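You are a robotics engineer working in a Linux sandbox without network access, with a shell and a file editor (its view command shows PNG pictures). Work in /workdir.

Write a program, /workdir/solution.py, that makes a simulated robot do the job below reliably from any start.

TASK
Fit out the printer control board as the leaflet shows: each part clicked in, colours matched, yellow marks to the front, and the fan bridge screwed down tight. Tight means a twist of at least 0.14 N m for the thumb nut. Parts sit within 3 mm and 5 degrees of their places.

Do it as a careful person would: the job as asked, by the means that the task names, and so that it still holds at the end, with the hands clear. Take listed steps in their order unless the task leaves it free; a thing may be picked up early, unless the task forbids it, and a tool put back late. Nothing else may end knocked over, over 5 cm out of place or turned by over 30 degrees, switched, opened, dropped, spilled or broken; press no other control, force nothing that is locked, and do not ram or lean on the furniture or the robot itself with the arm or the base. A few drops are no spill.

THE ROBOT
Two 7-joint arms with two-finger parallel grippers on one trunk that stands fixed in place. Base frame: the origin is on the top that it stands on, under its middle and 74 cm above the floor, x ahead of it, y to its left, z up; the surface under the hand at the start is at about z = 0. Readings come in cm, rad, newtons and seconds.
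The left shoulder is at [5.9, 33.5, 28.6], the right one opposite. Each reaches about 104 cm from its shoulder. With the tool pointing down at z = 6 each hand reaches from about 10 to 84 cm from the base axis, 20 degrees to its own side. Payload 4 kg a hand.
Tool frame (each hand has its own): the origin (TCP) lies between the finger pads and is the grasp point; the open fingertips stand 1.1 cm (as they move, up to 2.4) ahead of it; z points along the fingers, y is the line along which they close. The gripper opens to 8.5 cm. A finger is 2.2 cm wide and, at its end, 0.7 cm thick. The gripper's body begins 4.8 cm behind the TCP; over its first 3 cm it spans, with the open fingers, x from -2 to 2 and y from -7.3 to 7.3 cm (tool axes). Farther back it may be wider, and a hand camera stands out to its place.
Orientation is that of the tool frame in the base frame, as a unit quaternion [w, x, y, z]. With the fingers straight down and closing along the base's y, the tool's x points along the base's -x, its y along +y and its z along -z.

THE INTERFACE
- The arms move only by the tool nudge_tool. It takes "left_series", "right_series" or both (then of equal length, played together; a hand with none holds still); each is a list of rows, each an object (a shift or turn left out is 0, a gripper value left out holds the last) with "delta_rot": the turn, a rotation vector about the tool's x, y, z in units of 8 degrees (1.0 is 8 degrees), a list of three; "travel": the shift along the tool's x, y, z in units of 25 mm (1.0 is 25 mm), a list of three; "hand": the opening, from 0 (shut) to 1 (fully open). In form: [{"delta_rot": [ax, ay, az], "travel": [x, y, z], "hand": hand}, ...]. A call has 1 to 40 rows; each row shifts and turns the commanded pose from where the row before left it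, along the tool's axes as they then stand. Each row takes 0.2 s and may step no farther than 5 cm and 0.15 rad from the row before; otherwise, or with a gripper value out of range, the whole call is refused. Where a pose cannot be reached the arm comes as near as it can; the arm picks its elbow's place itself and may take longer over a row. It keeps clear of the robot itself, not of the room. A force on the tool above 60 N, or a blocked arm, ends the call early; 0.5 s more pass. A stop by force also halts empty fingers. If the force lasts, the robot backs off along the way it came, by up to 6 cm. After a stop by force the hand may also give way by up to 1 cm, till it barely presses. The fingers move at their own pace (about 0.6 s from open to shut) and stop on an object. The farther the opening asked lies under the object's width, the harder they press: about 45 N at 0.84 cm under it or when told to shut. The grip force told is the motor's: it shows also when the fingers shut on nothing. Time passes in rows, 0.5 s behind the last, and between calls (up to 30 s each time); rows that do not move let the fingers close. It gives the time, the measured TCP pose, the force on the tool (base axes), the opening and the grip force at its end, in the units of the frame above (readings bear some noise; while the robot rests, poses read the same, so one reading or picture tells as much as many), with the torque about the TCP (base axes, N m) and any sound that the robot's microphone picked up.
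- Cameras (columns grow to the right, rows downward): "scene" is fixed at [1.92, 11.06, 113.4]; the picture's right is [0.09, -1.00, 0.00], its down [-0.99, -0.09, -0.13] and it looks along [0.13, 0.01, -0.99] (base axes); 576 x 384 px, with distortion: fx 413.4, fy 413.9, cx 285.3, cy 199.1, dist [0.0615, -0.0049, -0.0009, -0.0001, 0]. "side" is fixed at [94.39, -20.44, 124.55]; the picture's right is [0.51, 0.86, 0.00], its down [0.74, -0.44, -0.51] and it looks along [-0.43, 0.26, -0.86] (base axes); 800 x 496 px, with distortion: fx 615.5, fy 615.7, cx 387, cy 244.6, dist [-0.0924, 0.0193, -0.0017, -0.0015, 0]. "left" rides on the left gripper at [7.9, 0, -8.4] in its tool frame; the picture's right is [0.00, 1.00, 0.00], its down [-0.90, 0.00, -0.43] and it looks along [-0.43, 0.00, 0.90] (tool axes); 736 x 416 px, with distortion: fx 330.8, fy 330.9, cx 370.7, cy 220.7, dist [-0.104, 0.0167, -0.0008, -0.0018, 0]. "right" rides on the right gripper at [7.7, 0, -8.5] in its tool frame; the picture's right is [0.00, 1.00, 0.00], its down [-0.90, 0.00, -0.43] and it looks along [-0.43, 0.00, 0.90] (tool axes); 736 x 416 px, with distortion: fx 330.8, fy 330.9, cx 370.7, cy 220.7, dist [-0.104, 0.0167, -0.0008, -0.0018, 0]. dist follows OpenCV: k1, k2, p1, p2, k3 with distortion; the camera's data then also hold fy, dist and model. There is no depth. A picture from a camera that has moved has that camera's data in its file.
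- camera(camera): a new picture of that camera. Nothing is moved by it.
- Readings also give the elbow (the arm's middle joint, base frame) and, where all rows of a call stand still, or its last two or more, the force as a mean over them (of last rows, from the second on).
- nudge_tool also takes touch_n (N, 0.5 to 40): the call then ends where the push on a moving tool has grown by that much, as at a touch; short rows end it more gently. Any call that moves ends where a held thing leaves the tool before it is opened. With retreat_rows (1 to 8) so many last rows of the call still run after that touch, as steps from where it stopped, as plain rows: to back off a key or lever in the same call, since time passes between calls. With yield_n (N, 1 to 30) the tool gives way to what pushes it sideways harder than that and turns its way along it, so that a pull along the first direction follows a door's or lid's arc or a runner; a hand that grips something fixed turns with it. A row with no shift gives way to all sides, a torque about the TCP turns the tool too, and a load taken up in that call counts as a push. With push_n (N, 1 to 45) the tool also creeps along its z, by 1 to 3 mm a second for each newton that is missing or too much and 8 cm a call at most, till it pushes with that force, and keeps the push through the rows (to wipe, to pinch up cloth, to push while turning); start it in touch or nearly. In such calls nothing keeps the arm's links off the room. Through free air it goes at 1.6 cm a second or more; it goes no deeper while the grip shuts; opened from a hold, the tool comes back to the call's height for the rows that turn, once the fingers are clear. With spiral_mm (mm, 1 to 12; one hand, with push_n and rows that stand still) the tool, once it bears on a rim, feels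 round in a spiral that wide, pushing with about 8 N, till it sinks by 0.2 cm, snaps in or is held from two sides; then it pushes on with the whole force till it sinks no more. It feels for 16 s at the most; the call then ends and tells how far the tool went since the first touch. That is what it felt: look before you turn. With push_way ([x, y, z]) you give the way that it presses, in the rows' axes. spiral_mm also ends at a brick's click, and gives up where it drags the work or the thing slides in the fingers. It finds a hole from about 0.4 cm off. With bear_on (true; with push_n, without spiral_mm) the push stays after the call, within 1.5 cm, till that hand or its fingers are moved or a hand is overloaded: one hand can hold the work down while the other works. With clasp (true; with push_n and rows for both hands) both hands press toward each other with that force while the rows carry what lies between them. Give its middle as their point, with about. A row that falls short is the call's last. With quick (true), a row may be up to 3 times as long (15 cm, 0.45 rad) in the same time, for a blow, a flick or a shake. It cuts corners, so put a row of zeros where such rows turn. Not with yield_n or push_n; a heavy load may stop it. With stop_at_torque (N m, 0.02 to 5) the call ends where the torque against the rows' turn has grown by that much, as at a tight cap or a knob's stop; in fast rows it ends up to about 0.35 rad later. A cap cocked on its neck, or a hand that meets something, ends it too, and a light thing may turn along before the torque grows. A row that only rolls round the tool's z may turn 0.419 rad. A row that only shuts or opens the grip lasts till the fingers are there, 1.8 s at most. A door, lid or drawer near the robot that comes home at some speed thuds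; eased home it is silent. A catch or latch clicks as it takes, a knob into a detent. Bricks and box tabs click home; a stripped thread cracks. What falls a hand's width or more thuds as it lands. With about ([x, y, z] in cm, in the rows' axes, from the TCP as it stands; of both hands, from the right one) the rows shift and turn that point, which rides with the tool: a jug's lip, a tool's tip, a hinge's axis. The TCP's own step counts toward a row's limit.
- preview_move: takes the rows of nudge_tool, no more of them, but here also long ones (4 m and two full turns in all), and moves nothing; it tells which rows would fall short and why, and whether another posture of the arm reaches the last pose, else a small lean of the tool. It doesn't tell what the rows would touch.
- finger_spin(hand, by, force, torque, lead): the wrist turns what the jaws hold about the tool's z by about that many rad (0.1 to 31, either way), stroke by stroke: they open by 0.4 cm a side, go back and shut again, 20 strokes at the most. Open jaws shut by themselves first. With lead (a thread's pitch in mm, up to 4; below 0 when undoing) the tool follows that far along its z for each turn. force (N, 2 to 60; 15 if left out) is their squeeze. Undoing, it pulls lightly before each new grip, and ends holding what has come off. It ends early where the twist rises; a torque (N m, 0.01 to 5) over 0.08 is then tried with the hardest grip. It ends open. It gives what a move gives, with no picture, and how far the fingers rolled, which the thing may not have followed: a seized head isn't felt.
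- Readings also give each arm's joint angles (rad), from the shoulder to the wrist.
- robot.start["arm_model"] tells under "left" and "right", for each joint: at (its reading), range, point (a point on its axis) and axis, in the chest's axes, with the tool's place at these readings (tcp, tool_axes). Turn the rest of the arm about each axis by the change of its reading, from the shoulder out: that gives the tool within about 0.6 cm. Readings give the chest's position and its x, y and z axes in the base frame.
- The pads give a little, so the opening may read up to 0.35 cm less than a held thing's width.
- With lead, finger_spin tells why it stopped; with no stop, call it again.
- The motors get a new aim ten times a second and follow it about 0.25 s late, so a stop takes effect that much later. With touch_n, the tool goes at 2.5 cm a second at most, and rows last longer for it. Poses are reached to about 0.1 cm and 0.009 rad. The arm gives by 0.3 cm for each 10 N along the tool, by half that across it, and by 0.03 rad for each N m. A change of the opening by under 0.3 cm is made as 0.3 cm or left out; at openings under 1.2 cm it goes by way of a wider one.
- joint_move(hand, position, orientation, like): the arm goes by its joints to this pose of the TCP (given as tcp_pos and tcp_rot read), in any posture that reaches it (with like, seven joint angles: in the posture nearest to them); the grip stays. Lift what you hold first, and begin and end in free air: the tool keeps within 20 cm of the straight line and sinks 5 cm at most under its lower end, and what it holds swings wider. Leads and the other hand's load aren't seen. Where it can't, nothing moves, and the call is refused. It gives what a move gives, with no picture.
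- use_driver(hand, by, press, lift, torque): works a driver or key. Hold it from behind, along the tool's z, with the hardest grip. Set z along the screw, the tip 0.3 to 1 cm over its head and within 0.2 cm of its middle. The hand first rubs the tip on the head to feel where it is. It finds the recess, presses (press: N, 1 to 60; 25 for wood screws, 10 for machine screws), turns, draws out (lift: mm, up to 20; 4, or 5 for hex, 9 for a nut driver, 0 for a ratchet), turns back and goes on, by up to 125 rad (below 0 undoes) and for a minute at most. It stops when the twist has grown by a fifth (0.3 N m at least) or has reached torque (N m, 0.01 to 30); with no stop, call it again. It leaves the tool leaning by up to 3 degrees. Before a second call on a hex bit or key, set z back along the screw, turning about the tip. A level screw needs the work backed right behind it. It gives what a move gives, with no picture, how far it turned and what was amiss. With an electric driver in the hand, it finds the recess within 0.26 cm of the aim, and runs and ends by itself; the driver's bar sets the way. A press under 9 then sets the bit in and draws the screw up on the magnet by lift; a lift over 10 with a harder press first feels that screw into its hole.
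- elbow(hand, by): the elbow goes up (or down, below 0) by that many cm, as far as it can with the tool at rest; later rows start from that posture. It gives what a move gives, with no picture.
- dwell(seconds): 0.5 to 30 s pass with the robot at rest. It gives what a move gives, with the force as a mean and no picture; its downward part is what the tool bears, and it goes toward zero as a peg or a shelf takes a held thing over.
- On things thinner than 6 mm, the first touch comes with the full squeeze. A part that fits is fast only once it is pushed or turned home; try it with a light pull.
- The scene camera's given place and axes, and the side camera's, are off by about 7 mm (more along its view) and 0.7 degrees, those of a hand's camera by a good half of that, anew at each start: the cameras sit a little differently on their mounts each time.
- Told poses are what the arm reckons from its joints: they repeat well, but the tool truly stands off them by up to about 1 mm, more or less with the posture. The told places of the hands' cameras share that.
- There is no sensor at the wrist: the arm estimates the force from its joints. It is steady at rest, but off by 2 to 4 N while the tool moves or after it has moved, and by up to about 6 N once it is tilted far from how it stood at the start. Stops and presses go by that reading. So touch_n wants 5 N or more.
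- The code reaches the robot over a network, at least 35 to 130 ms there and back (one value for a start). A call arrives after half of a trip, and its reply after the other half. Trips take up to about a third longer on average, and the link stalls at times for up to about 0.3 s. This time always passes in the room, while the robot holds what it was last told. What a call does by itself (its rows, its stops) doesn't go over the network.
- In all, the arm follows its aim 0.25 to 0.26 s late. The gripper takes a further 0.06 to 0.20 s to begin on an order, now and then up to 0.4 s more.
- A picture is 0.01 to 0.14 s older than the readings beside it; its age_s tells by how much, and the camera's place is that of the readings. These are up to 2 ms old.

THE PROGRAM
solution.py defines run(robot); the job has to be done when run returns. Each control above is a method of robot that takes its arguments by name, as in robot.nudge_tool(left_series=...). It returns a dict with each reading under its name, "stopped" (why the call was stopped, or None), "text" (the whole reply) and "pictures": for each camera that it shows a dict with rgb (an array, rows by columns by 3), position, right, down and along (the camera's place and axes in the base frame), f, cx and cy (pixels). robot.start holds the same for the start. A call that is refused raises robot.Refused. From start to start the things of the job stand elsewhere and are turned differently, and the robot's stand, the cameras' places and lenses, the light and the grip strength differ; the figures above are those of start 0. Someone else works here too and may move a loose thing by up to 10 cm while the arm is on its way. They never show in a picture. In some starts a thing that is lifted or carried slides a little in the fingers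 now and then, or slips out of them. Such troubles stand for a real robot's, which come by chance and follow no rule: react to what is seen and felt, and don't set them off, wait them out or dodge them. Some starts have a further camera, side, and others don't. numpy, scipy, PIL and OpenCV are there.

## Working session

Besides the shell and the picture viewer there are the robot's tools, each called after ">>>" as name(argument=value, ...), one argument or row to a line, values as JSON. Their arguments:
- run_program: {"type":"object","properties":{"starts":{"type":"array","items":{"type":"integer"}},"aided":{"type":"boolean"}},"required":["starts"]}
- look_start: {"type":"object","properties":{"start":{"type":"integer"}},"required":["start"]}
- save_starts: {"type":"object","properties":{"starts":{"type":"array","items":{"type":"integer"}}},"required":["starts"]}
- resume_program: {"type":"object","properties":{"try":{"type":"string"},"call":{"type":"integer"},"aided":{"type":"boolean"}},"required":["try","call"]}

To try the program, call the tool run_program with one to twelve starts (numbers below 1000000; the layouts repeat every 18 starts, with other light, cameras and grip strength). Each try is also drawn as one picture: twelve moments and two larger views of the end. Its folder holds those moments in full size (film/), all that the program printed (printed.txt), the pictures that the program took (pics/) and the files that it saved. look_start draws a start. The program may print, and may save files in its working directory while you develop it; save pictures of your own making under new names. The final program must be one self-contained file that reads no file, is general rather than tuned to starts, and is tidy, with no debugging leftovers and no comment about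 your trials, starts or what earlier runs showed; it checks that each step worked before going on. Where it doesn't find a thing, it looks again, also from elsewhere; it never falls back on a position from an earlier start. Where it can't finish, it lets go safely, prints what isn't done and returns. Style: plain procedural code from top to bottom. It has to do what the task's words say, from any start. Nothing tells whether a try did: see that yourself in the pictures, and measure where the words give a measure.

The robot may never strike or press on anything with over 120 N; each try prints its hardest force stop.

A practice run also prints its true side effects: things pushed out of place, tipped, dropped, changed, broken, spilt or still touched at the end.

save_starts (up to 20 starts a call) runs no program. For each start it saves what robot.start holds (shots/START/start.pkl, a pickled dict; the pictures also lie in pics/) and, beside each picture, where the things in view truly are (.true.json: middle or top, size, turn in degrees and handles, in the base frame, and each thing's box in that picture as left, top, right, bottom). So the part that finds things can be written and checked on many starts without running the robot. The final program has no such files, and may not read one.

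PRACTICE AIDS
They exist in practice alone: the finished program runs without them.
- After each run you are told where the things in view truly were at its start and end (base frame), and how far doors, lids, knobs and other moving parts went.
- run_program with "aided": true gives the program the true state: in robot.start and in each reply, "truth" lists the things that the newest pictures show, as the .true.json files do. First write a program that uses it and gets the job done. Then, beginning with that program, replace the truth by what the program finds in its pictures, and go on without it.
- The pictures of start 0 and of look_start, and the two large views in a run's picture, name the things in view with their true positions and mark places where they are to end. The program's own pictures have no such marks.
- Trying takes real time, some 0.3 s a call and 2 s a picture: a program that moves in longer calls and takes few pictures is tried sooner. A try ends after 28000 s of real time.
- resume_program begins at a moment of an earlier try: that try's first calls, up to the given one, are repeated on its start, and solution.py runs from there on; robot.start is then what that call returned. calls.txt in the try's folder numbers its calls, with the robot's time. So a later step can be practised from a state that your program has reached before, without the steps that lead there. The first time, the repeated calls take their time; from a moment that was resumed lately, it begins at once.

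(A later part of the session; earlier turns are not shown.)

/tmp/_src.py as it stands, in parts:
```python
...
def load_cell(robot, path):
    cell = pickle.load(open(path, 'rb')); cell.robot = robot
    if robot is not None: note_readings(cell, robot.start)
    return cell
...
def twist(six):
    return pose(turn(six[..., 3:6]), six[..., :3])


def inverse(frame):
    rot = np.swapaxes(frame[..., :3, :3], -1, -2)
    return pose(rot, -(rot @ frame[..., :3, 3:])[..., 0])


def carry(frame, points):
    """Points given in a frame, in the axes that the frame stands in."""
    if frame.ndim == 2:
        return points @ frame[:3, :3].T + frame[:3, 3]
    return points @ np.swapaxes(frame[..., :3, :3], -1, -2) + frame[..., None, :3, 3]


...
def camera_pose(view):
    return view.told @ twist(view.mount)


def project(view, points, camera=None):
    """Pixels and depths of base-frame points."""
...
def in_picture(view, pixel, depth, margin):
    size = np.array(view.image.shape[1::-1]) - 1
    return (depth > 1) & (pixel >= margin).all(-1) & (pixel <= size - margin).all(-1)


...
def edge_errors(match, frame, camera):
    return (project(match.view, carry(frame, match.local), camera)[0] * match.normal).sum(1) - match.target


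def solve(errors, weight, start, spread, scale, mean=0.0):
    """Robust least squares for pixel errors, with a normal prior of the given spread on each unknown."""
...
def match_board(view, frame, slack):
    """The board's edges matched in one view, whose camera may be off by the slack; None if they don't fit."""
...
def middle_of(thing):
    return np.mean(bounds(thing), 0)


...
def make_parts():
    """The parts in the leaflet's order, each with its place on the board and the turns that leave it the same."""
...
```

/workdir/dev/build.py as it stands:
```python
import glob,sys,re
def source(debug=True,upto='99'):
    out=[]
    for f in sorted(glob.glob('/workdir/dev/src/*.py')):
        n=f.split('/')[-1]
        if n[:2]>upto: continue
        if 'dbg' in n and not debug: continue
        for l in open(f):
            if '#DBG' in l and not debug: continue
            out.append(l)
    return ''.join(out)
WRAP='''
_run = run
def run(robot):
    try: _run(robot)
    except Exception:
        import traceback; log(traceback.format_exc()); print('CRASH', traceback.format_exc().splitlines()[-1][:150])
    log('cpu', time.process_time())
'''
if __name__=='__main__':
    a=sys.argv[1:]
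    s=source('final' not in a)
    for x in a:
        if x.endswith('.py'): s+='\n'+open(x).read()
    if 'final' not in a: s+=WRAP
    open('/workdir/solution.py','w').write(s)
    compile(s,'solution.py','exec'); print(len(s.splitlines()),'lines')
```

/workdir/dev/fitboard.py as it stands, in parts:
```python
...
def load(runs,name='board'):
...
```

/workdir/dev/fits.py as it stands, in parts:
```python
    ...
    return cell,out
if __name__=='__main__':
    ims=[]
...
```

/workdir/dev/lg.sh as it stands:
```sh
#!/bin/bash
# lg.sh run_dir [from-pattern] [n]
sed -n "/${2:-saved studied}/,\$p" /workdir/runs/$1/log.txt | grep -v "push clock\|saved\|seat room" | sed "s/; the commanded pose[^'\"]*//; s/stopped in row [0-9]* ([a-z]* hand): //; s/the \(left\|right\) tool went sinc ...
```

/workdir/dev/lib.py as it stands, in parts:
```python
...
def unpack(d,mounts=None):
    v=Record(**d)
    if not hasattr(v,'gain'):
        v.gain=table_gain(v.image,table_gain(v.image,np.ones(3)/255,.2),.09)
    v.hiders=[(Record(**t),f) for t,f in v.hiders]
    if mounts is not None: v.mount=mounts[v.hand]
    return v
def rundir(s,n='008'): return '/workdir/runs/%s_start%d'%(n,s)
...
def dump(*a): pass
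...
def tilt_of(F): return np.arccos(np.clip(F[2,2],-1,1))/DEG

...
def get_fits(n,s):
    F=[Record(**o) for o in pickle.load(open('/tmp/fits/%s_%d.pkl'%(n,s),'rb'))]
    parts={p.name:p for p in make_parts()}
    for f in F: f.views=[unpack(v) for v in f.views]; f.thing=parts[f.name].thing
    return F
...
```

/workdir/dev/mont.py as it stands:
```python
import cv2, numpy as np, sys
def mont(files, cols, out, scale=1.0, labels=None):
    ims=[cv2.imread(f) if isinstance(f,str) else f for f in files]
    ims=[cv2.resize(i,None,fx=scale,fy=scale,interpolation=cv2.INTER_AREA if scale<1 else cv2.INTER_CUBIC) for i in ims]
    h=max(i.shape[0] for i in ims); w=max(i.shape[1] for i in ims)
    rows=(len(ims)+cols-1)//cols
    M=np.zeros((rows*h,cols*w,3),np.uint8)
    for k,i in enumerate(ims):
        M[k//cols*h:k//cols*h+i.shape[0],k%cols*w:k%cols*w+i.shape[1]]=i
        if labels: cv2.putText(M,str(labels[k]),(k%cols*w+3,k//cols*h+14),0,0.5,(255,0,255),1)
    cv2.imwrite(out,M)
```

View /tmp/a.png

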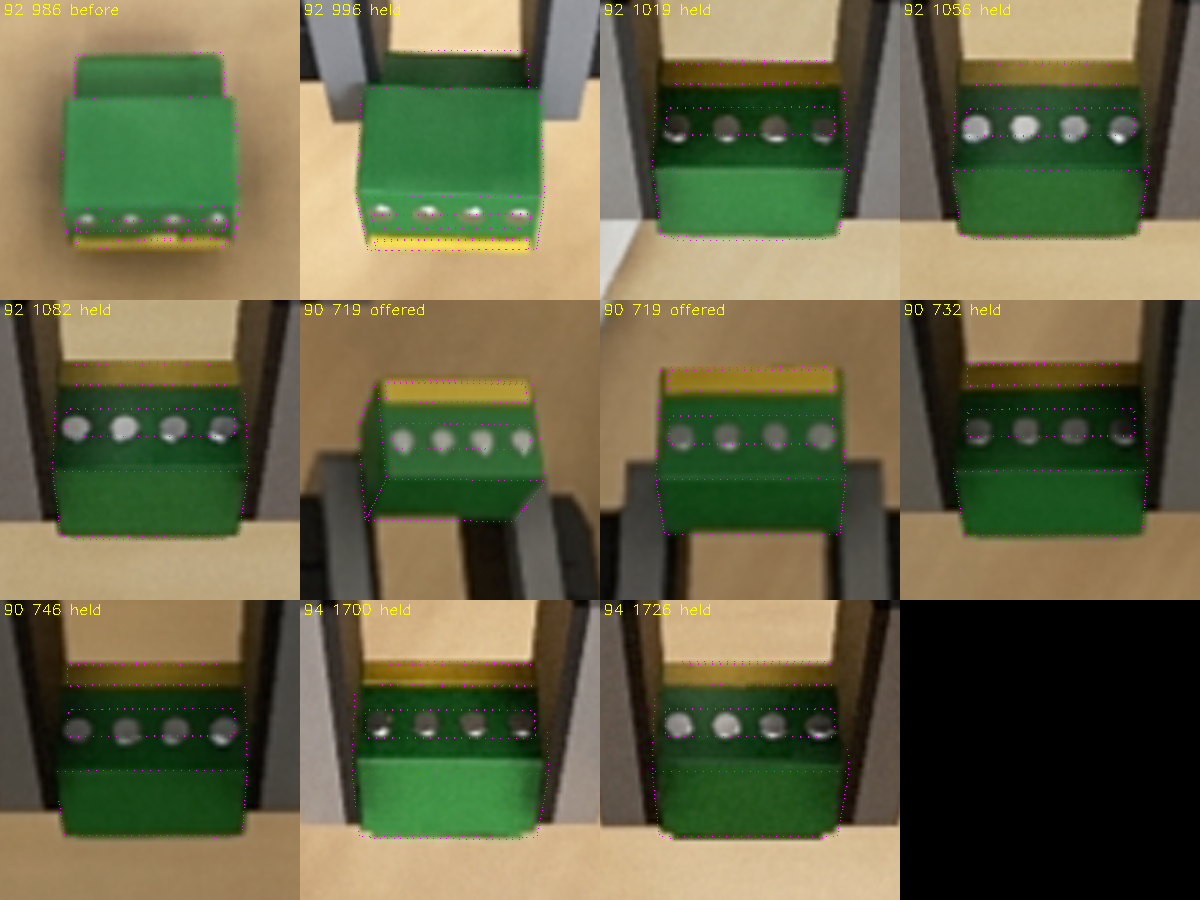

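```bash
cd /workdir/dev; cat > errs2.py <<'E'
from lib import *
np.set_printoptions(precision=2,suppress=True,linewidth=170,sign=' ')
F=[o for f in sorted(glob.glob('/tmp/fits/%s_*.small'%sys.argv[1])) for o in pickle.load(open(f,'rb'))]
for s in sorted({o['s'] for o in F}):
  for h in ('left','right'):
    row=[]
    for what in ('before','offered','held'):
        E=np.array([np.r_[o['tool'][:3,:3].T@(o['mid']-o['true']['centre']),o['mid']-o['true']['centre']] for o in F if o['s']==s and o['hand']==h and o['what']==what and o['true'] and 'proc' not in o['name'] and np.linalg.norm(o['mid']-o['true']['centre'])<.8])
        row.append('%s %2d %s %s'%(what[:3],len(E),E.mean(0)[:3],E.std(0)[:3]) if len(E) else ' '*50)
    print(s,h[0],' '.join(row))
E
python3 errs2.py 014; sed -n '/def calibrate/,/^def [a-z_]*(.*/p' src/33_find.py; sed -n '/def calibrate/,$p' src/33_find.py | tail -32; grep -h "mount\|calib" ../runs/014_start9[02]/log.txt | cut -c1-250
```

```text
90 l bef  7 [-0.21  0.02  0.  ] [ 0.06  0.07  0.04] off  4 [-0.24  0.05  0.05] [ 0.08  0.07  0.1 ] hel 12 [-0.3   0.02  0.09] [ 0.12  0.08  0.09]
90 r bef  8 [-0.09  0.09 -0.  ] [ 0.04  0.05  0.03] off  5 [-0.17 -0.01 -0.03] [ 0.08  0.05  0.05] hel 12 [-0.13  0.05 -0.03] [ 0.06  0.09  0.06]
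91 l bef 14 [-0.16 -0.06 -0.04] [ 0.07  0.05  0.11] off  6 [-0.15 -0.11 -0.07] [ 0.05  0.06  0.07] hel 13 [-0.19 -0.09 -0.02] [ 0.09  0.07  0.11]
91 r bef 14 [-0.07 -0.    0.  ] [ 0.04  0.03  0.02] off  6 [-0.07  0.01 -0.08] [ 0.05  0.03  0.07] hel 21 [-0.12  0.03 -0.03] [ 0.07  0.04  0.1 ]
92 l bef 14 [ 0.03 -0.05 -0.  ] [ 0.07  0.06  0.03] off  5 [ 0.03 -0.14  0.  ] [ 0.09  0.03  0.03] hel 19 [ 0.02 -0.09  0.  ] [ 0.07  0.05  0.06]
92 r bef  7 [-0.01 -0.01  0.01] [ 0.04  0.04  0.02] off  7 [-0.06  0.01  0.03] [ 0.05  0.04  0.08] hel 15 [-0.08 -0.05  0.07] [ 0.06  0.03  0.1 ]
93 l bef  8 [-0.07 -0.04 -0.  ] [ 0.11  0.12  0.03] off  3 [-0.05 -0.11 -0.06] [ 0.03  0.11  0.05] hel 13 [-0.07 -0.07 -0.  ] [ 0.09  0.09  0.11]
93 r bef  8 [-0.  -0.1 -0. ] [ 0.05  0.05  0.03] off  6 [-0.05 -0.08  0.07] [ 0.03  0.05  0.04] hel 15 [-0.03 -0.08  0.02] [ 0.05  0.05  0.06]
94 l bef  6 [-0.06  0.05  0.  ] [ 0.08  0.09  0.01] off  2 [ 0.02  0.06  0.04] [ 0.    0.    0.02] hel  7 [-0.01  0.04 -0.01] [ 0.06  0.06  0.11]
94 r bef  6 [ 0.  0. -0.] [ 0.03  0.05  0.01] off  6 [-0.04  0.02 -0.12] [ 0.06  0.03  0.07] hel 14 [ 0.    0.03 -0.13] [ 0.08  0.05  0.13]
95 l bef  9 [-0.03  0.01  0.02] [ 0.05  0.05  0.08] off  9 [ 0.03  0.05 -0.01] [ 0.04  0.06  0.09] hel 14 [-0.    0.05  0.02] [ 0.07  0.04  0.09]
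95 r bef 12 [ 0.06 -0.01  0.  ] [ 0.06  0.05  0.02] off  5 [-0.    0.01  0.01] [ 0.03  0.04  0.02] hel 19 [ 0.03 -0.   -0.01] [ 0.08  0.04  0.06]
96 l bef  8 [-0.11  0.02  0.01] [ 0.06  0.04  0.04] off  3 [-0.07  0.05  0.09] [ 0.04  0.05  0.03] hel  9 [-0.09  0.05 -0.01] [ 0.08  0.05  0.09]
96 r bef  4 [-0.06 -0.02 -0.01] [ 0.03  0.03  0.  ] off  8 [-0.06 -0.02 -0.04] [ 0.05  0.03  0.05] hel 19 [-0.05 -0.   -0.06] [ 0.06  0.04  0.08]
97 l bef  9 [-0.   -0.03  0.01] [ 0.03  0.07  0.02] off  4 [-0.03 -0.07 -0.04] [ 0.08  0.02  0.04] hel 14 [-0.02 -0.03 -0.  ] [ 0.07  0.06  0.08]
97 r bef  7 [-0.02 -0.02  0.  ] [ 0.05  0.05  0.01] off  5 [-0.06 -0.   -0.03] [ 0.03  0.04  0.04] hel 12 [-0.07 -0.01 -0.01] [ 0.04  0.03  0.04]
98 l bef 11 [ 0.   -0.03  0.06] [ 0.09  0.09  0.19] off  4 [-0.04 -0.07 -0.04] [ 0.02  0.05  0.03] hel 14 [-0.03 -0.03  0.03] [ 0.07  0.07  0.19]
98 r bef  9 [ 0.04 -0.05 -0.02] [ 0.09  0.07  0.12] off  7 [ 0.02 -0.07 -0.04] [ 0.04  0.08  0.07] hel 19 [-0.02 -0.06  0.01] [ 0.09  0.07  0.11]
def calibrate(hands, views, board):
    """Correct the hand cameras' mounts from the fingers and the board; gives the board's pose."""
    showing = [v for v in views if in_picture(v, *project(v, board[:3, 3]), 0)]
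    on_board = [m for m in (match_board(v, board, 0.7) for v in showing) if m]
    on_fingers = [m for m in map(match_fingers, views[::2]) if m]
    names = [hand.name for hand in hands]

    def errors(value):
        frame = board @ twist(value[12:])
        return np.concatenate([
            edge_errors(m, frame if k < len(on_board) else m.view.tool,
                        m.view.told @ twist(value[6 * names.index(m.view.hand):][:6]))
            for k, m in enumerate(on_board + on_fingers)])

    value = np.r_[hands[0].mount, hands[1].mount, np.zeros(6)]
    spread = np.r_[np.tile([0.5, 0.5, 0.5, 0.01, 0.01, 0.01], 2), 2, 2, 0.004, 1e-5, 1e-5, 0.1]
    weight = np.concatenate([0.2 * m.weight for m in on_board] + [m.weight for m in on_fingers])
    for scale in (10, 3, 1.2):
        value = solve(errors, weight, value, spread, scale)
    hands[0].mount[:], hands[1].mount[:] = value[:6], value[6:12]
    log("calibrate", len(on_board), len(showing), len(on_fingers), value, [round(float(np.median(np.abs(edge_errors(m, board @ twist(value[12:]), camera_pose(m.view))))), 1) for m in on_board], [round(float(np.median(np.abs(edge_errors(m, m.view.tool, camera_pose(m.view))))), 1) for m in on_fingers])  #DBG
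    return board @ twist(value[12:])
def calibrate(hands, views, board):
    """Correct the hand cameras' mounts from the fingers and the board; gives the board's pose."""
    showing = [v for v in views if in_picture(v, *project(v, board[:3, 3]), 0)]
    on_board = [m for m in (match_board(v, board, 0.7) for v in showing) if m]
    on_fingers = [m for m in map(match_fingers, views[::2]) if m]
    names = [hand.name for hand in hands]

    def errors(value):
        frame = board @ twist(value[12:])
        return np.concatenate([
            edge_errors(m, frame if k < len(on_board) else m.view.tool,
                        m.view.told @ twist(value[6 * names.index(m.view.hand):][:6]))
            for k, m in enumerate(on_board + on_fingers)])

    value = np.r_[hands[0].mount, hands[1].mount, np.zeros(6)]
    spread = np.r_[np.tile([0.5, 0.5, 0.5, 0.01, 0.01, 0.01], 2), 2, 2, 0.004, 1e-5, 1e-5, 0.1]
    weight = np.concatenate([0.2 * m.weight for m in on_board] + [m.weight for m in on_fingers])
    for scale in (10, 3, 1.2):
        value = solve(errors, weight, value, spread, scale)
    hands[0].mount[:], hands[1].mount[:] = value[:6], value[6:12]
    log("calibrate", len(on_board), len(showing), len(on_fingers), value, [round(float(np.median(np.abs(edge_errors(m, board @ twist(value[12:]), camera_pose(m.view))))), 1) for m in on_board], [round(float(np.median(np.abs(edge_errors(m, m.view.tool, camera_pose(m.view))))), 1) for m in on_fingers])  #DBG
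    return board @ twist(value[12:])
[  82| 142] calibrate 12 14 8 [-0.27  0.4  -1.32  0.01  0.01 -0.   -0.04  0.02 -0.04  0.01 -0.   -0.    0.3   0.08  0.   -0.   -0.    0.03] [0.4, 0.7, 1.0, 0.4, 0.7, 0.4, 0.4, 0.4, 1.6, 0.6, 0.3, 0.7] [0.9, 1.0, 0.5, 0.5, 0.5, 0.4, 0.5, 0.5]
[  80| 139] calibrate 13 14 8 [-0.15  0.17  0.26  0.   -0.    0.01  0.01  0.34 -0.18  0.01  0.01  0.01 -0.17 -0.15  0.    0.   -0.    0.  ] [0.4, 0.4, 0.6, 0.4, 0.2, 0.4, 0.2, 0.5, 1.0, 0.5, 0.6, 0.3, 0.6] [0.6, 0.6, 0.6, 0.6, 1.1, 0.6, 0.6, 0.6]
```

```bash
cd /workdir/dev; sed -n '/def best_views/,/^def calibrate/p' src/33_find.py; grep -h "calibrate" ../runs/014_start9?/log.txt | cut -c1-250
```

```text
def best_views(views, point, known, count):
    """The views that show a point best."""
    worth = []
    for view in views:
        eye = camera_pose(view)[:3, 3]
        points = point + np.array([[0, 0, 0], [1, 1, 0], [1, -1, 0], [-1, 1, 0], [-1, -1, 0]]) * 0.8
        reach = paint_along(TABLE, pose(), eye, unit(points - eye), view.hiders + known)[0]
        distance = np.linalg.norm(point - eye)
        worth.append((in_picture(view, *project(view, points), 4) & (reach > distance - 3.5)).mean() ** 2 / distance)
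    return [views[k] for k in np.argsort(worth)[::-1][:count] if worth[k] > 0.1 * max(worth)]


def yaws(count, full=2 * np.pi):
    return turn(np.arange(count)[:, None] * full / count * Z)


def scorer(thing, views, centre, radius, known):
    closeups = [evidence(view, centre, radius, known) for view in views]
    return lambda frames: region_score(thing, frames, closeups)[0]


def match_board(view, frame, slack):
    """The board's edges matched in one view, whose camera may be off by the slack; None if they don't fit."""
    score = scorer(BOARD, [view], frame[:3, 3], 16, [])
    frame = climb(score, frame[None].copy(), np.zeros(3), FLAT * slack * [1, 1, 0, 0, 0, 0.03], 1, 6, 5)[0][0]
    frame, matches = fit_edges(BOARD, frame, [view], (5, 4, 3, 2), 0.3, (1, 1, 1, 0.02, 0.02, 0.05))
    if matches and len(matches[0].weight) > 150 and edge_agreement(matches, frame) > 0.35:
        return matches[0]
    return None


def match_fingers(view):
    """The fingers' edges matched in a view, from the best of several first guesses."""
    fingers, bare = view.hiders[0][0], Record(**{**vars(view), "hiders": []})
    score = scorer(fingers, [bare], view.tool[:3, 3], 8, [])
    frame = climb(score, view.tool[None].copy(), np.zeros(3), [0.4, 0.4, 0.4, 0, 0, 0], 1, 6, 5)[0][0]
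    ray = unit(frame[:3, 3] - view.told[:3, 3])
    fits = [fit_edges(fingers, pose(at=by * ray) @ frame, [bare], (9, 6, 4, 3, 2), 0.15, (1, 1, 1, 0.01, 0.01, 0.01))
            for by in (-0.4, 0.4, 1.2)]
    frame, matches = max(fits, key=lambda fit: edge_agreement(fit[1], fit[0]))
    return matches[0] if edge_agreement(matches, frame) > 0.4 else None


def calibrate(hands, views, board):
[  82| 142] calibrate 12 14 8 [-0.27  0.4  -1.32  0.01  0.01 -0.   -0.04  0.02 -0.04  0.01 -0.   -0.    0.3   0.08  0.   -0.   -0.    0.03] [0.4, 0.7, 1.0, 0.4, 0.7, 0.4, 0.4, 0.4, 1.6, 0.6, 0.3, 0.7] [0.9, 1.0, 0.5, 0.5, 0.5, 0.4, 0.5, 0.5]
[  84| 141] calibrate 12 13 8 [ 0.2   0.21  0.87  0.    0.   -0.01  0.25  0.04  0.58  0.   -0.   -0.01 -0.21  0.15  0.01 -0.    0.    0.02] [0.5, 0.4, 0.9, 0.5, 0.6, 0.4, 0.4, 1.1, 0.6, 0.4, 0.3, 2.8] [0.5, 0.5, 0.5, 0.6, 0.7, 0.6, 0.5, 0.7]
[  80| 139] calibrate 13 14 8 [-0.15  0.17  0.26  0.   -0.    0.01  0.01  0.34 -0.18  0.01  0.01  0.01 -0.17 -0.15  0.    0.   -0.    0.  ] [0.4, 0.4, 0.6, 0.4, 0.2, 0.4, 0.2, 0.5, 1.0, 0.5, 0.6, 0.3, 0.6] [0.6, 0.6, 0.6, 0.6, 1.1, 0.6, 0.6, 0.6]
[  74| 120] calibrate 14 14 8 [ 0.69  0.06  0.08 -0.   -0.01  0.01  0.14 -0.19  0.02 -0.    0.01  0.   -0.21  0.08  0.   -0.    0.    0.03] [0.3, 1.0, 0.4, 0.4, 0.5, 0.4, 0.6, 0.4, 0.5, 0.9, 0.3, 0.6, 0.4, 0.8] [0.4, 0.6, 0.4, 0.5, 0.5, 0.5, 0.4, 0.6
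[  76| 125] calibrate 13 13 8 [ 0.33  0.2  -0.66 -0.01 -0.01 -0.01  0.27  0.09 -0.1   0.   -0.01  0.   -0.06  0.51  0.    0.   -0.    0.03] [0.4, 0.4, 0.4, 0.5, 0.4, 0.4, 0.6, 0.4, 0.5, 0.4, 0.6, 1.1, 0.8] [0.6, 0.5, 0.5, 0.6, 0.6, 0.5, 0.5, 0.5]
[  79| 128] calibrate 14 14 8 [ 0.02  0.06  0.04 -0.   -0.01 -0.01 -0.01 -0.07 -0.8   0.    0.01  0.   -0.3   0.06 -0.   -0.   -0.    0.02] [0.4, 0.9, 0.6, 0.5, 0.6, 0.3, 0.6, 0.4, 0.5, 1.1, 1.2, 0.4, 0.4, 0.4] [0.5, 0.5, 0.5, 0.5, 0.6, 0.6, 0.6, 0.6
[  80| 130] calibrate 13 14 8 [ 0.01 -0.14 -0.39  0.   -0.    0.    0.18  0.06 -0.42  0.01  0.01  0.    0.02  0.2   0.   -0.    0.    0.01] [0.3, 0.4, 1.0, 0.5, 0.3, 0.4, 0.5, 0.4, 0.6, 0.6, 0.5, 0.4, 0.3] [0.6, 0.5, 0.5, 0.5, 0.5, 0.5, 0.5, 0.5]
[  73| 109] calibrate 14 14 8 [ 0.01 -0.15  0.32  0.    0.01 -0.01 -0.12 -0.11 -0.58 -0.   -0.   -0.   -0.17 -0.05  0.   -0.   -0.    0.03] [0.3, 0.4, 0.4, 0.4, 0.3, 0.3, 0.7, 0.3, 0.7, 0.8, 0.4, 0.5, 0.4, 0.5] [0.5, 0.5, 0.6, 0.6, 0.4, 0.6, 0.6, 0.6
[  74| 122] calibrate 14 14 8 [ 0.3  -0.3  -0.36 -0.    0.    0.    0.14  0.23  0.11  0.   -0.01  0.    0.01  0.02  0.    0.   -0.    0.03] [0.3, 0.4, 0.4, 0.4, 0.4, 0.4, 0.8, 0.5, 0.5, 0.6, 0.5, 0.6, 1.2, 1.2] [0.6, 0.5, 0.5, 0.5, 0.4, 0.6, 0.6, 0.6
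```

```bash
cd /workdir/dev; cat > cal1.py <<'E'
from lib import *
os.makedirs('/tmp/cal',exist_ok=True)
for s in range(90,99):
    d=rundir(s,'014'); cell=load_cell(None,d+'/studied.pkl'); V=[]
    with open(d+'/dump.pkl','rb') as f:
        while True:
            nm,c,x=pickle.load(f)
            if nm=='view':
                V.append(x)
                if x['tag']=='board': nb=len(V)
                if len(V)>23: break
    V=V[:nb]; M={h.name:h.mount for h in cell.hands}
    E=[]
    for f in get_fits('014',s):
        if f.what=='before' and f.true and 'proc' not in f.name and 'bridge' not in f.name and np.linalg.norm(f.mid-f.true['centre'])<.6:
            v=f.views[0]; E.append((v.hand,v.told,v.tool,carry(inverse(camera_pose(v)),f.mid),np.array(f.true['centre'])))
    pickle.dump((V,M,cell.board,E),open('/tmp/cal/%d.pkl'%s,'wb'))
E
python3 cal1.py; cat > cal2.py <<'E'
from lib import *
np.set_printoptions(precision=2,suppress=True,linewidth=170,sign=' ')
def evaluate(E,M):
    out=[]
    for h in ('left','right'):
        e=[]
        for hand,told,tool,seen,true in E:
            if hand==h:
                C=told@twist(M[h]); r=C[:3,:3]@seen; p=C[:3,3]+r*(true[2]-C[2,3])/r[2]; e.append(tool[:3,:3].T@(p-true))
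        out+=list(np.mean(e,0)[:2])
    return np.array(out)
def fit(on_board,on_fingers,board,M,wb,wf,zs=.004):
    names=['left','right']
    def errors(value):
        frame = board @ twist(value[12:])
        return np.concatenate([edge_errors(m, frame if k < len(on_board) else m.view.tool, m.view.told @ twist(value[6 * names.index(m.view.hand):][:6])) for k, m in enumerate(on_board + on_fingers)])
    value=np.r_[M['left'],M['right'],np.zeros(6)]
    spread = np.r_[np.tile([0.5, 0.5, 0.5, 0.01, 0.01, 0.01], 2), 2, 2, zs, 1e-5, 1e-5, 0.1]
    weight = np.concatenate([wb * m.weight for m in on_board] + [wf*m.weight for m in on_fingers])
    for scale in (3,1.2): value = solve(errors, weight, value, spread, scale)
    return dict(left=value[:6],right=value[6:12]),board@twist(value[12:])
if __name__=='__main__':
  R={}
  for s in range(90,99):
    V,M,board,E=pickle.load(open('/tmp/cal/%d.pkl'%s,'rb')); V=[unpack(v,M) for v in V]
    showing=[v for v in V if in_picture(v,*project(v,board[:3,3]),0)]
    ob=[m for m in (match_board(v,board,.2) for v in showing) if m]; of=[m for m in map(match_fingers,V[::2]) if m]
    pickle.dump((ob,of),open('/tmp/cal/m%d.pkl'%s,'wb'))
    R.setdefault('old',[]).append(evaluate(E,M))
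    for wf in (1,.1,.001):
        M2,b=fit(ob,of,board,M,.2,wf); R.setdefault(wf,[]).append(evaluate(E,M2))
    print(s,*[R[k][-1] for k in R],M['left'][:3],M2['left'][:3])
  for k in R: print(k,np.mean(R[k],0),np.std(R[k],0))
E
python3 cal2.py
```

```text
90 [-0.21  0.02 -0.08  0.08] [-0.19  0.02 -0.08  0.08] [-0.14  0.02 -0.01  0.09] [-0.11  0.03  0.01  0.11] [-0.27  0.4  -1.32] [-0.24  0.25 -1.32]
91 [-0.15 -0.06 -0.08 -0.  ] [-0.14 -0.05 -0.07 -0.  ] [-0.03  0.01 -0.03  0.  ] [-0.03  0.01 -0.02  0.  ] [ 0.2   0.21  0.87] [ 0.31  0.02  0.87]
92 [ 0.03 -0.05 -0.   -0.  ] [ 0.03 -0.05 -0.   -0.  ] [ 0.03 -0.05 -0.02  0.03] [ 0.03 -0.03 -0.03  0.05] [-0.15  0.17  0.26] [-0.1   0.17  0.3 ]
93 [-0.07 -0.04  0.01 -0.1 ] [-0.07 -0.04  0.01 -0.1 ] [-0.05 -0.04  0.03 -0.06] [-0.03 -0.04  0.02 -0.04] [ 0.69  0.06  0.08] [ 0.7  -0.    0.06]
94 [-0.06  0.05 -0.    0.  ] [-0.06  0.05 -0.01  0.  ] [-0.04  0.05  0.   -0.01] [-0.03  0.04 -0.   -0.02] [ 0.33  0.2  -0.66] [ 0.31  0.15 -0.64]
95 [-0.01  0.01  0.06 -0.  ] [-0.02  0.01  0.06  0.  ] [-0.07  0.02  0.07  0.  ] [-0.12  0.02  0.07  0.01] [ 0.02  0.06  0.04] [ 0.03  0.21  0.02]
96 [-0.11  0.02 -0.07 -0.03] [-0.11  0.02 -0.07 -0.03] [-0.07  0.01 -0.03 -0.02] [-0.06  0.01 -0.01 -0.02] [ 0.01 -0.14 -0.39] [-0.   -0.24 -0.41]
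97 [ 0.   -0.03 -0.03 -0.02] [-0.   -0.03 -0.04 -0.02] [ 0.02 -0.01 -0.04 -0.02] [ 0.01  0.01 -0.05 -0.01] [ 0.01 -0.15  0.32] [ 0.07 -0.17  0.32]
98 [ 0.01 -0.03  0.04 -0.06] [ 0.01 -0.03  0.04 -0.06] [ 0.03 -0.03  0.01 -0.06] [ 0.03 -0.02 -0.03 -0.05] [ 0.3  -0.3  -0.36] [ 0.3  -0.32 -0.31]
old [-0.07 -0.01 -0.02 -0.02] [ 0.08  0.04  0.05  0.05]
1 [-0.06 -0.01 -0.02 -0.02] [ 0.07  0.04  0.05  0.05]
0.1 [-0.04 -0.   -0.   -0.  ] [ 0.05  0.03  0.03  0.04]
0.001 [-0.03  0.   -0.01  0.  ] [ 0.05  0.03  0.03  0.05]
```

```bash
cd /workdir/dev; cat > slides.py <<'E'
from lib import *
np.set_printoptions(precision=2,suppress=True,linewidth=170,sign=' ')
n=sys.argv[1]
for d in sorted(glob.glob('/workdir/runs/%s_start*'%n)):
    s=int(d.split('start')[-1]); parts={p.name:p for p in make_parts()}
    F=[o for o in pickle.load(open('/tmp/fits/%s_%d.small'%(n,s),'rb'))]
    out=[]
    for o in F:
        if o['what'] in('held','offered') and o['true']:
            tilt=tilt_of(o['frame']); 
            if 'spacer' in o['name']: tilt=min(tilt,180-tilt); o['true']['tilt']=min(o['true']['tilt'],180-o['true']['tilt'])
            pr=(o['tool']@o['prior']) if o['what']=='held' else None
            e=o['tool'][:3,:3].T@(carry(pr,middle_of(parts[o['name']].thing))-o['true']['centre']) if pr is not None else np.zeros(3)
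            ptilt=tilt_of(pr) if pr is not None else tilt
            if 'spacer' in o['name']: ptilt=min(ptilt,180-ptilt)
            if abs(tilt-o['true']['tilt'])>3 or abs(ptilt-o['true']['tilt'])>3 or np.abs(e).max()>.4: out.append('%d %s %s est %.0f prior %.0f true %d %s'%(o['t'],o['what'][:3],o['name'][:10],tilt,ptilt,o['true']['tilt'],e))
    print(s,'\n   '.join(out))
E
python3 slides.py 014; grep -h -B3 "SLIPPED" ../runs/014_start9?/log.txt | grep "reply\|SLIP" | cut -c1-150 | head -30
```

```text
90 477 hel processor  est 0 prior 0 true 0 [-0.44 -0.1   0.06]
   537 hel red fuse est 63 prior 63 true 64 [-0.53  0.02  0.01]
   573 hel blue fuse est 87 prior 87 true 87 [-0.43 -0.02  0.03]
   746 hel green term est 0 prior 0 true 0 [-0.54 -0.06  0.29]
   795 hel left space est 0 prior 0 true 0 [-0.46  0.08  0.02]
   1185 hel right thum est 1 prior 1 true 1 [-0.44  0.13  0.03]
91 510 hel red steppe est 3 prior 11 true 0 [-0.45 -0.02  0.06]
   934 hel processor  est 0 prior 0 true 0 [-0.53 -0.16  0.09]
   963 hel processor  est 0 prior 0 true 0 [-0.56 -0.08  0.  ]
   992 hel processor  est 0 prior 0 true 0 [-0.53 -0.16  0.03]
   1019 hel processor  est 0 prior 0 true 0 [-0.57 -0.04  0.06]
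   1047 hel processor  est 0 prior 0 true 0 [-0.52 -0.11  0.01]
   1078 hel processor  est 0 prior 0 true 0 [-0.52 -0.12  0.05]
   1755 hel orange ter est 94 prior 90 true 89 [-0.06  0.04  0.07]
   1802 hel orange ter est 78 prior 90 true 89 [-0.21  0.03  0.02]
   2529 hel right thum est 4 prior 1 true 0 [-0.01 -0.07 -0.02]
92 
93 1614 hel right thum est 14 prior 14 true 21 [ 0.08 -0.1   0.01]
94 227 hel purple ste est 107 prior 103 true 103 [-0.25  0.02  0.02]
   254 hel purple ste est 72 prior 72 true 68 [-0.2   0.08 -0.11]
   1241 hel blue fuse est 42 prior 42 true 45 [ 0.08  0.17 -0.31]
   1700 hel green term est 39 prior 42 true 44 [-0.12  0.05 -0.23]
   1726 hel green term est 1 prior 0 true 5 [ 0.17  0.04 -0.27]
   1762 hel green term est 0 prior 0 true 4 [ 0.19  0.07 -0.5 ]
95 544 hel white step est 3 prior 3 true 0 [ 0.01  0.05 -0.04]
   784 hel processor  est 10 prior 0 true 0 [ 0.1   0.03  0.04]
   1057 hel green term est 87 prior 90 true 90 [ 0.19 -0.05  0.01]
   1074 off green term est 27 prior 27 true 31 [ 0.  0.  0.]
   1092 off green term est 31 prior 31 true 36 [ 0.  0.  0.]
   1110 off green term est 31 prior 31 true 39 [ 0.  0.  0.]
   1234 hel left space est 5 prior 1 true 0 [ 0.25  0.03  0.02]
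96 439 hel white step est 101 prior 103 true 98 [-0.02  0.01  0.01]
   767 hel red fuse est 7 prior 0 true 3 [-0.01  0.01 -0.  ]
   1103 hel green term est 4 prior 0 true 0 [-0.09  0.02 -0.01]
97 540 hel processor  est 8 prior 1 true 1 [-0.1  -0.04  0.06]
   936 hel green term est 23 prior 26 true 27 [ 0.18 -0.15  0.05]
98 1037 hel blue fuse est 73 prior 73 true 119 [-0.18  0.07  0.65]
   1166 hel blue fuse est 1 prior 1 true 6 [-0.02  0.01  0.33]
   1447 hel green term est 42 prior 46 true 47 [-0.05 -0.14 -0.13]
[ 880|1375]    reply {'stopped': 'stopped in row 7 (right hand): the held thing left the tool; the commanded pose is now the measured one'}
[ 881|1376]    SLIPPED Slipped()
[1458|2429]    reply {'stopped': 'stopped in row 7 (right hand): the held thing left the tool; the commanded pose is now the measured one', 'heard': '
[1458|2429]    SLIPPED Slipped()
[1769|2886]    reply {'stopped': 'stopped in row 35 (right hand): the held thing left the tool; the commanded pose is now the measured one', 'heard': 
[1769|2886]    SLIPPED Slipped()
[1911|3080]    reply {'stopped': 'stopped in row 9 (right hand): the held thing left the tool; the commanded pose is now the measured one'}
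[1911|3080]    SLIPPED Slipped()
[ 454| 853]    reply {'stopped': 'stopped in row 16 (right hand): the held thing left the tool; the commanded pose is now the measured one', 'heard': 
[ 454| 853]    SLIPPED Slipped()
[1587|2458]    reply {'stopped': 'stopped in row 5 (left hand): the held thing left the tool; the commanded pose is now the measured one'}
[1587|2458]    SLIPPED Slipped()
[2212|3318]    reply {'stopped': 'stopped in row 6 (right hand): the held thing left the tool; the commanded pose is now the measured one'}
[2212|3318]    SLIPPED Slipped()
[ 446| 755]    reply {'stopped': 'stopped in row 14 (right hand): the held thing left the tool; the commanded pose is now the measured one'}
[ 446| 755]    SLIPPED Slipped()
[ 155| 397]    reply {'stopped': 'stopped in row 6 (right hand): the held thing left the tool; the commanded pose is now the measured one', 'heard': '
[ 155| 397]    SLIPPED Slipped()
[ 134| 367]    reply {'stopped': 'stopped in row 6 (left hand): the held thing left the tool; the commanded pose is now the measured one'}
[ 134| 367]    SLIPPED Slipped()
```

```bash
cd /workdir/dev; W=200 ./lg.sh 014_start91 "==== purple" 45 | grep -v "push \|candidate"| head -40; W=200 ./lg.sh 014_start91 "==== processor" 12
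```

```text
[ 84] ==== purple stepper driver
[ 118] no route right True [ 4. -1.38]
[ 120] looked right 2 [17.15 33.97 0.71] tilt 103.09 colours 2.64 edges 0.76
[ 120] pick plan right value 2.92 hold 0.38 bite 0.78 direct -0.00 pass 2.34 w 2.04 3.14 lean 13.00 jaw [-0. -1. -0.] way [-0.9 0. 0.44] 5
[ 126] before grip [0.06 0.07 0. ] -3.29 0.00
[ 128] no route right True [ 4. -1.42]
[ 130] looked right 2 [16.47 35.31 0.71] tilt 103.09 colours -1.97 edges 0.01
[ 130] search purple stepper driver [17.15 33.97 0.71]
[ 147] looked left 2 [10.18 39.52 0.71] tilt 103.09 colours 3.03 edges 0.77
[ 147] pick plan left value 1.12 hold 0.50 bite 1.13 direct 0.00 pass 0.00 w 2.04 3.14 lean 42.00 jaw [0. 1. 0.] way [-0.88 0. -0.48] 2
[ 151] preview left hand would fall short: row 18 (row 18: the arm would meet the robot's body; short by 2.8 cm and 0.0 rad; no clear posture reaches the last pose from here)
[ 155] before grip [ 0.2 -0.33 0. ] 1.48 0.38
[ 156] reply {'left hand out of reach, approached as far as the arm can': "row 1 (row 1: the arm would meet the robot's body; short by 0.7 cm and 0.0 rad)"}
[ 160] reply {'left hand out of reach, approached as far as the arm can': "row 1 (row 1: the arm would meet the robot's body; short by 1.5 cm and 0.0 rad)"}
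[ 161] reply {'left hand out of reach, approached as far as the arm can': "row 1 (row 1: the arm would meet the robot's body; short by 1.5 cm and 0.0 rad)"}
[ 162] grip left 0.00 for 2.04
[ 169] looked left 2 [10.2 39.47 0.71] tilt 103.09 colours 3.14 edges 0.66
[ 169] pick plan left value 0.98 hold 0.50 bite 1.13 direct 0.00 pass 0.00 w 2.04 3.14 lean 42.00 jaw [ 0. -1. -0.] way [-0.88 0. -0.48] 2
[ 173] preview left hand would fall short: row 17 (row 17: the arm would meet the robot's body; short by 3.0 cm and 0.0 rad; no clear posture reaches the last pose from here)
[ 184] before grip [ 0.03 0.16 -0. ] 3.41 0.69
[ 186] reply {'left hand out of reach, approached as far as the arm can': "row 1 (row 1: the arm would meet the robot's body; short by 0.4 cm and 0.0 rad)"}
[ 189] reply {'left hand out of reach, approached as far as the arm can': "row 1 (row 1: the arm would meet the robot's body; short by 1.4 cm and 0.0 rad)"}
[ 190] reply {'left hand out of reach, approached as far as the arm can': "row 1 (row 1: the arm would meet the robot's body; short by 1.4 cm and 0.0 rad)"}
[ 191] grip left 0.00 for 2.04
[ 200] looked left 2 [10.15 39.46 0.71] tilt 103.09 colours 3.16 edges 0.71
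[ 200] pick plan left value -1.30 hold 0.50 bite 1.13 direct 0.00 pass 0.00 w 2.04 2.54 lean 42.00 jaw [ 0. -1. -0.] way [-0.88 0. -0.48] 1
[ 204] preview left hand would fall short: row 17 (row 17: the arm would meet the robot's body; short by 2.4 cm and 0.0 rad; no clear posture reaches the last pose from here)
[ 215] before grip [ 0.07 0.16 -0. ] 3.48 0.76
[ 216] reply {'left hand out of reach, approached as far as the arm can': "row 2 (row 2: the arm would meet the robot's body; short by 0.5 cm and 0.0 rad)"}
[ 219] reply {'left hand out of reach, approached as far as the arm can': "row 1 (row 1: the arm would meet the robot's body; short by 2.0 cm and 0.0 rad)"}
[ 220] reply {'left hand out of reach, approached as far as the arm can': "row 1 (row 1: the arm would meet the robot's body; short by 2.0 cm and 0.0 rad)"}
[ 221] grip left 0.00 for 2.04
[ 230] looked left 2 [10.16 39.44 0.71] tilt 103.09 colours 3.23 edges 0.68
[ 230] NO PICK
[ 237] looked left 2 [10.17 39.46 0.71] tilt 103.09 colours 3.17 edges 0.71
[ 237] NO PICK
[ 244] looked left 2 [10.18 39.46 0.71] tilt 103.09 colours 3.16 edges 0.73
[ 244] pick plan left value -3.31 hold 0.50 bite 1.13 direct 0.00 pass 0.00 w 2.04 2.54 lean 42.00 jaw [ 0. -1. -0.] way [-0.88 0. -0.48] 1
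[ 248] preview left hand would fall short: row 17 (row 17: the arm would meet the robot's body; short by 2.6 cm and 0.0 rad; no clear posture reaches the last pose from here)
[ 258] before grip [0.05 0.17 0. ] 3.48 0.74
[ 878] ==== processor module
[ 885] looked left 2 [18.01 39.52 0.64] tilt 0.00 colours 2.46 edges 0.55
[ 885] pick plan left value 2.08 hold 0.86 bite 0.88 direct 0.00 pass 0.00 w 1.80 2.90 lean 27.00 jaw [-1. -0. -0.] way [ 0. 0.45 -0.89] 2
[ 893] before grip [ 0.03 -0.18 -0. ] 1.45 0.67
[ 900] grip left 1.76 for 1.80
[ 902] in hand [ 0.03 -0. -0. ] [-0.05 -0.23 -0.19] colours 1.25 edges 0.63 [2.49 1.75]
[ 902] hand-over plan 0 [] [] [] 0
[ 908] reply {'stopped': "the force on the tool changed by as much as was asked's line, as far along as the tool got"}
[ 910] set down [32.14 39.97 0.66]
[ 918] looked left 2 [31.89 40.09 0.64] tilt 0.00 colours 2.45 edges 0.62
[ 918] pick plan left value 7.12 hold 0.59 bite 0.73 direct 5.00 pass 0.00 w 4.45 5.55 lean 0.00 jaw [0. 1. 0.] way [-0. -0. -1.] 8
[ 924] before grip [-0.14 0.1 0. ] 2.58 0.78
```

View /workdir/runs/014_start91/film.png

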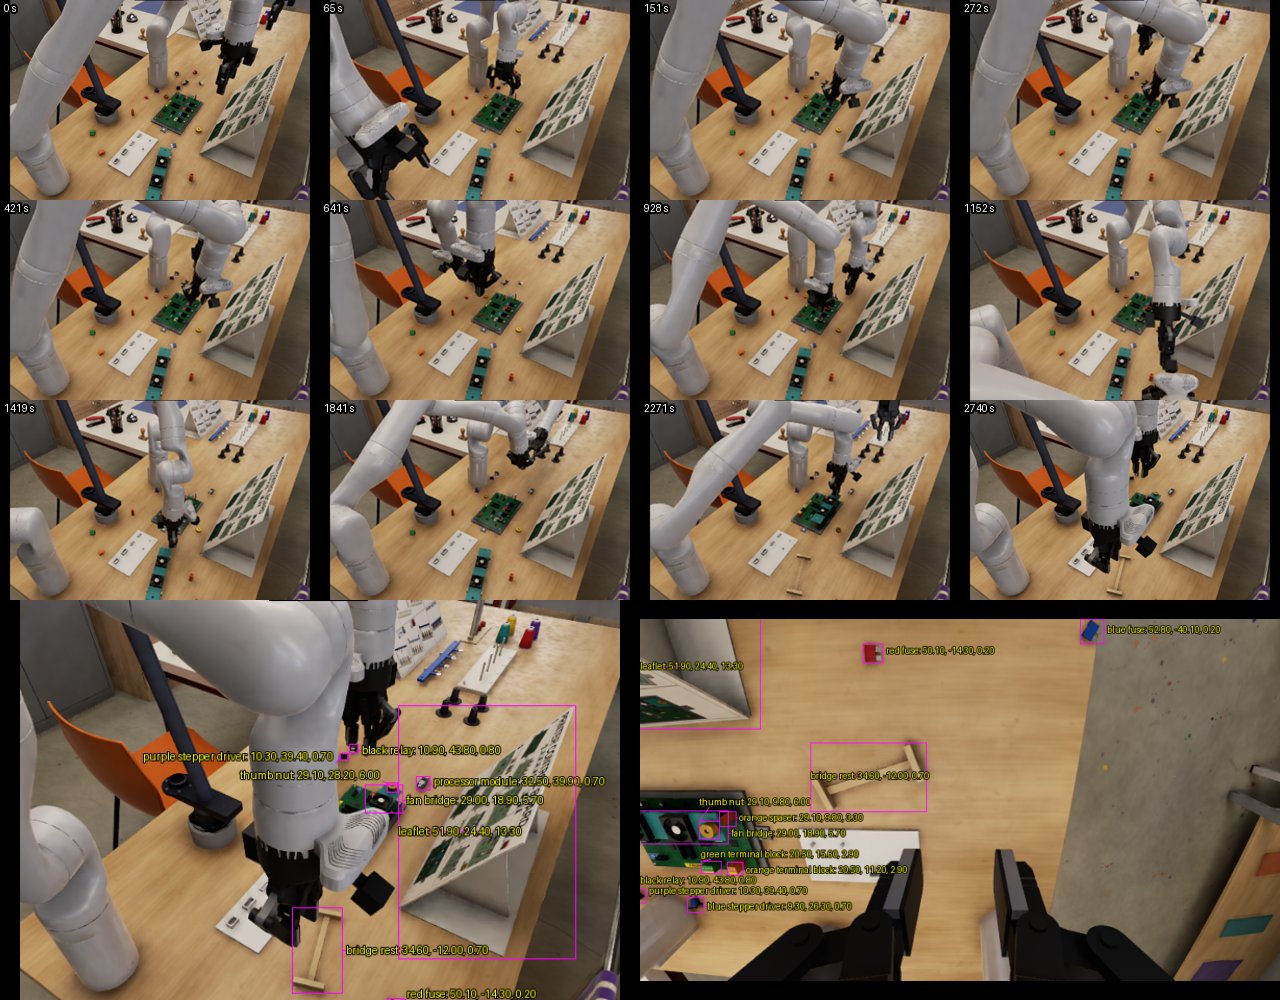

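```bash
cd /workdir/runs; sed -n '/==== processor/,/==== blue fuse/p' 014_start91/log.txt | grep "seat room\|====\|no route\|grip \|preview\|set down" | cut -c1-130 | awk 'NR<10 || (NR>22 && NR<36)'; sed -n '/==== blue fuse/,/==== orange/p' 014_start91/log.txt | grep -v "candidate" | cut -c1-170 | head -24; sed -n '/==== left spacer/,$p' 014_start96/log.txt | cut -c1-170 | head -7
```

```text
[ 878|1613] ==== processor module
[ 893|1634]    before grip [ 0.03 -0.18 -0.  ] 1.45 0.67
[ 900|1640]    grip left 1.76 for 1.80
[ 910|1652]    set down [32.14 39.97  0.66]
[ 924|1673]    before grip [-0.14  0.1   0.  ] 2.58 0.78
[ 932|1680]    grip left 4.46 for 4.45
[ 935|1685]    seat room 0.18 0
[ 940|1692]    set down [32.24 39.89  0.64]
[ 955|1715]    before grip [-0.17  0.12  0.  ] 2.24 0.77
[1047|1851]    seat room 0.19 0
[1054|1858]    set down [32.17 39.86  0.67]
[1068|1881]    before grip [-0.14  0.11  0.  ] 2.54 0.77
[1076|1887]    grip left 4.46 for 4.45
[1078|1892]    seat room 0.19 0
[1084|1899]    set down [32.25 39.94  0.64]
[1087|1901] ==== red fuse
[1104|1924]    before grip [ 0.11 -0.02  0.  ] 3.90 0.25
[1110|1929]    grip right 1.87 for 1.91
[1121|1945]    set down [ 49.75 -13.95   0.4 ]
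[1132|1964]    before grip [-0.   -0.01  0.  ] 4.70 0.88
[1138|1969]    grip right 1.84 for 1.85
[1160|2007]    grip left 0.50 for 0.51
[1406|2355] ==== blue fuse
[1411|2365]    looked left 2 [32.64  1.69  0.21] tilt 86.68 colours 3.64 edges 0.95
[1411|2365]    pick plan left value 2.42 hold 0.28 bite 0.25 direct 0.00 pass 1.79 w 1.85 2.95 lean 0.00 jaw [-1. -0.  0.] way [ 0.   -1.   -0.06] 8
[1418|2373]    before grip [-0.09 -0.19 -0.  ] 4.55 0.91
[1425|2381]    grip left 1.84 for 1.85
[1427|2385]    in hand [ 0.11 -0.02  0.  ] [ 0.05  0.01 -0.22] colours 3.94 edges 0.67 [5.24 4.59]
[1427|2386]    hand-over plan 3 [0.97 0.97 0.48] [0.51 0.51 1.91] [3.74 3.74 3.08] 75 [ 29. -26.  12.] tip z [0.   0.   0.79] jaw [ 0. -1.  0.]
[1439|2404]    offered [0.22 0.09 0.03] [0.4  0.43 0.04] colours 1.54 edges 0.64 [2.8  2.37]
[1445|2411]    grip right 0.50 for 0.51
[1448|2417]    in hand [ 0.03 -0.02  0.  ] [ 0.02 -0.15 -0.06] colours 1.21 edges 0.69 [2.54 2.26]
[1448|2417]    seat room 0.40 4
[1458|2429]    reply {'stopped': 'stopped in row 7 (right hand): the held thing left the tool; the commanded pose is now the measured one', 'heard': 'thud'}
[1458|2429]    SLIPPED Slipped()
[1458|2429]    search blue fuse [ 39.88 -25.65   0.  ]
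[1556|2559]    search blue fuse [ 39.88 -25.65   0.  ]
[1602|2635]    looked left 2 [21.05 28.48  1.12] tilt 19.18 colours 1.22 edges 0.88
[1602|2638]    NO PICK
[1611|2652]    looked left 2 [20.52 28.1   1.58] tilt 64.34 colours 1.11 edges 0.90
[1611|2653]    NO PICK
[1617|2666]    looked left 2 [20.73 28.5   0.68] tilt 19.99 colours 0.87 edges 0.71
[1617|2668]    NO PICK
[1624|2680]    looked left 2 [20.91 28.4   0.91] tilt 16.15 colours 1.18 edges 0.87
[1624|2682]    NO PICK
[1631|2694]    looked left 2 [20.51 28.09  1.46] tilt 61.70 colours 1.17 edges 0.84
[1131|1692] ==== left spacer
[1140|1701]       no route left True [ 2.76 -0.52]
[1142|1705]    looked left 2 [ 14.58 -29.39   1.71] tilt 179.47 colours 3.00 edges 0.81
[1142|1724]    NO PICK
[1155|1736]       no route left True [ 2.71 -0.55]
[1157|1742]    looked left 2 [ 14.58 -29.39   1.71] tilt 179.47 colours 3.00 edges 0.80
[1157|1754]    NO PICK
```

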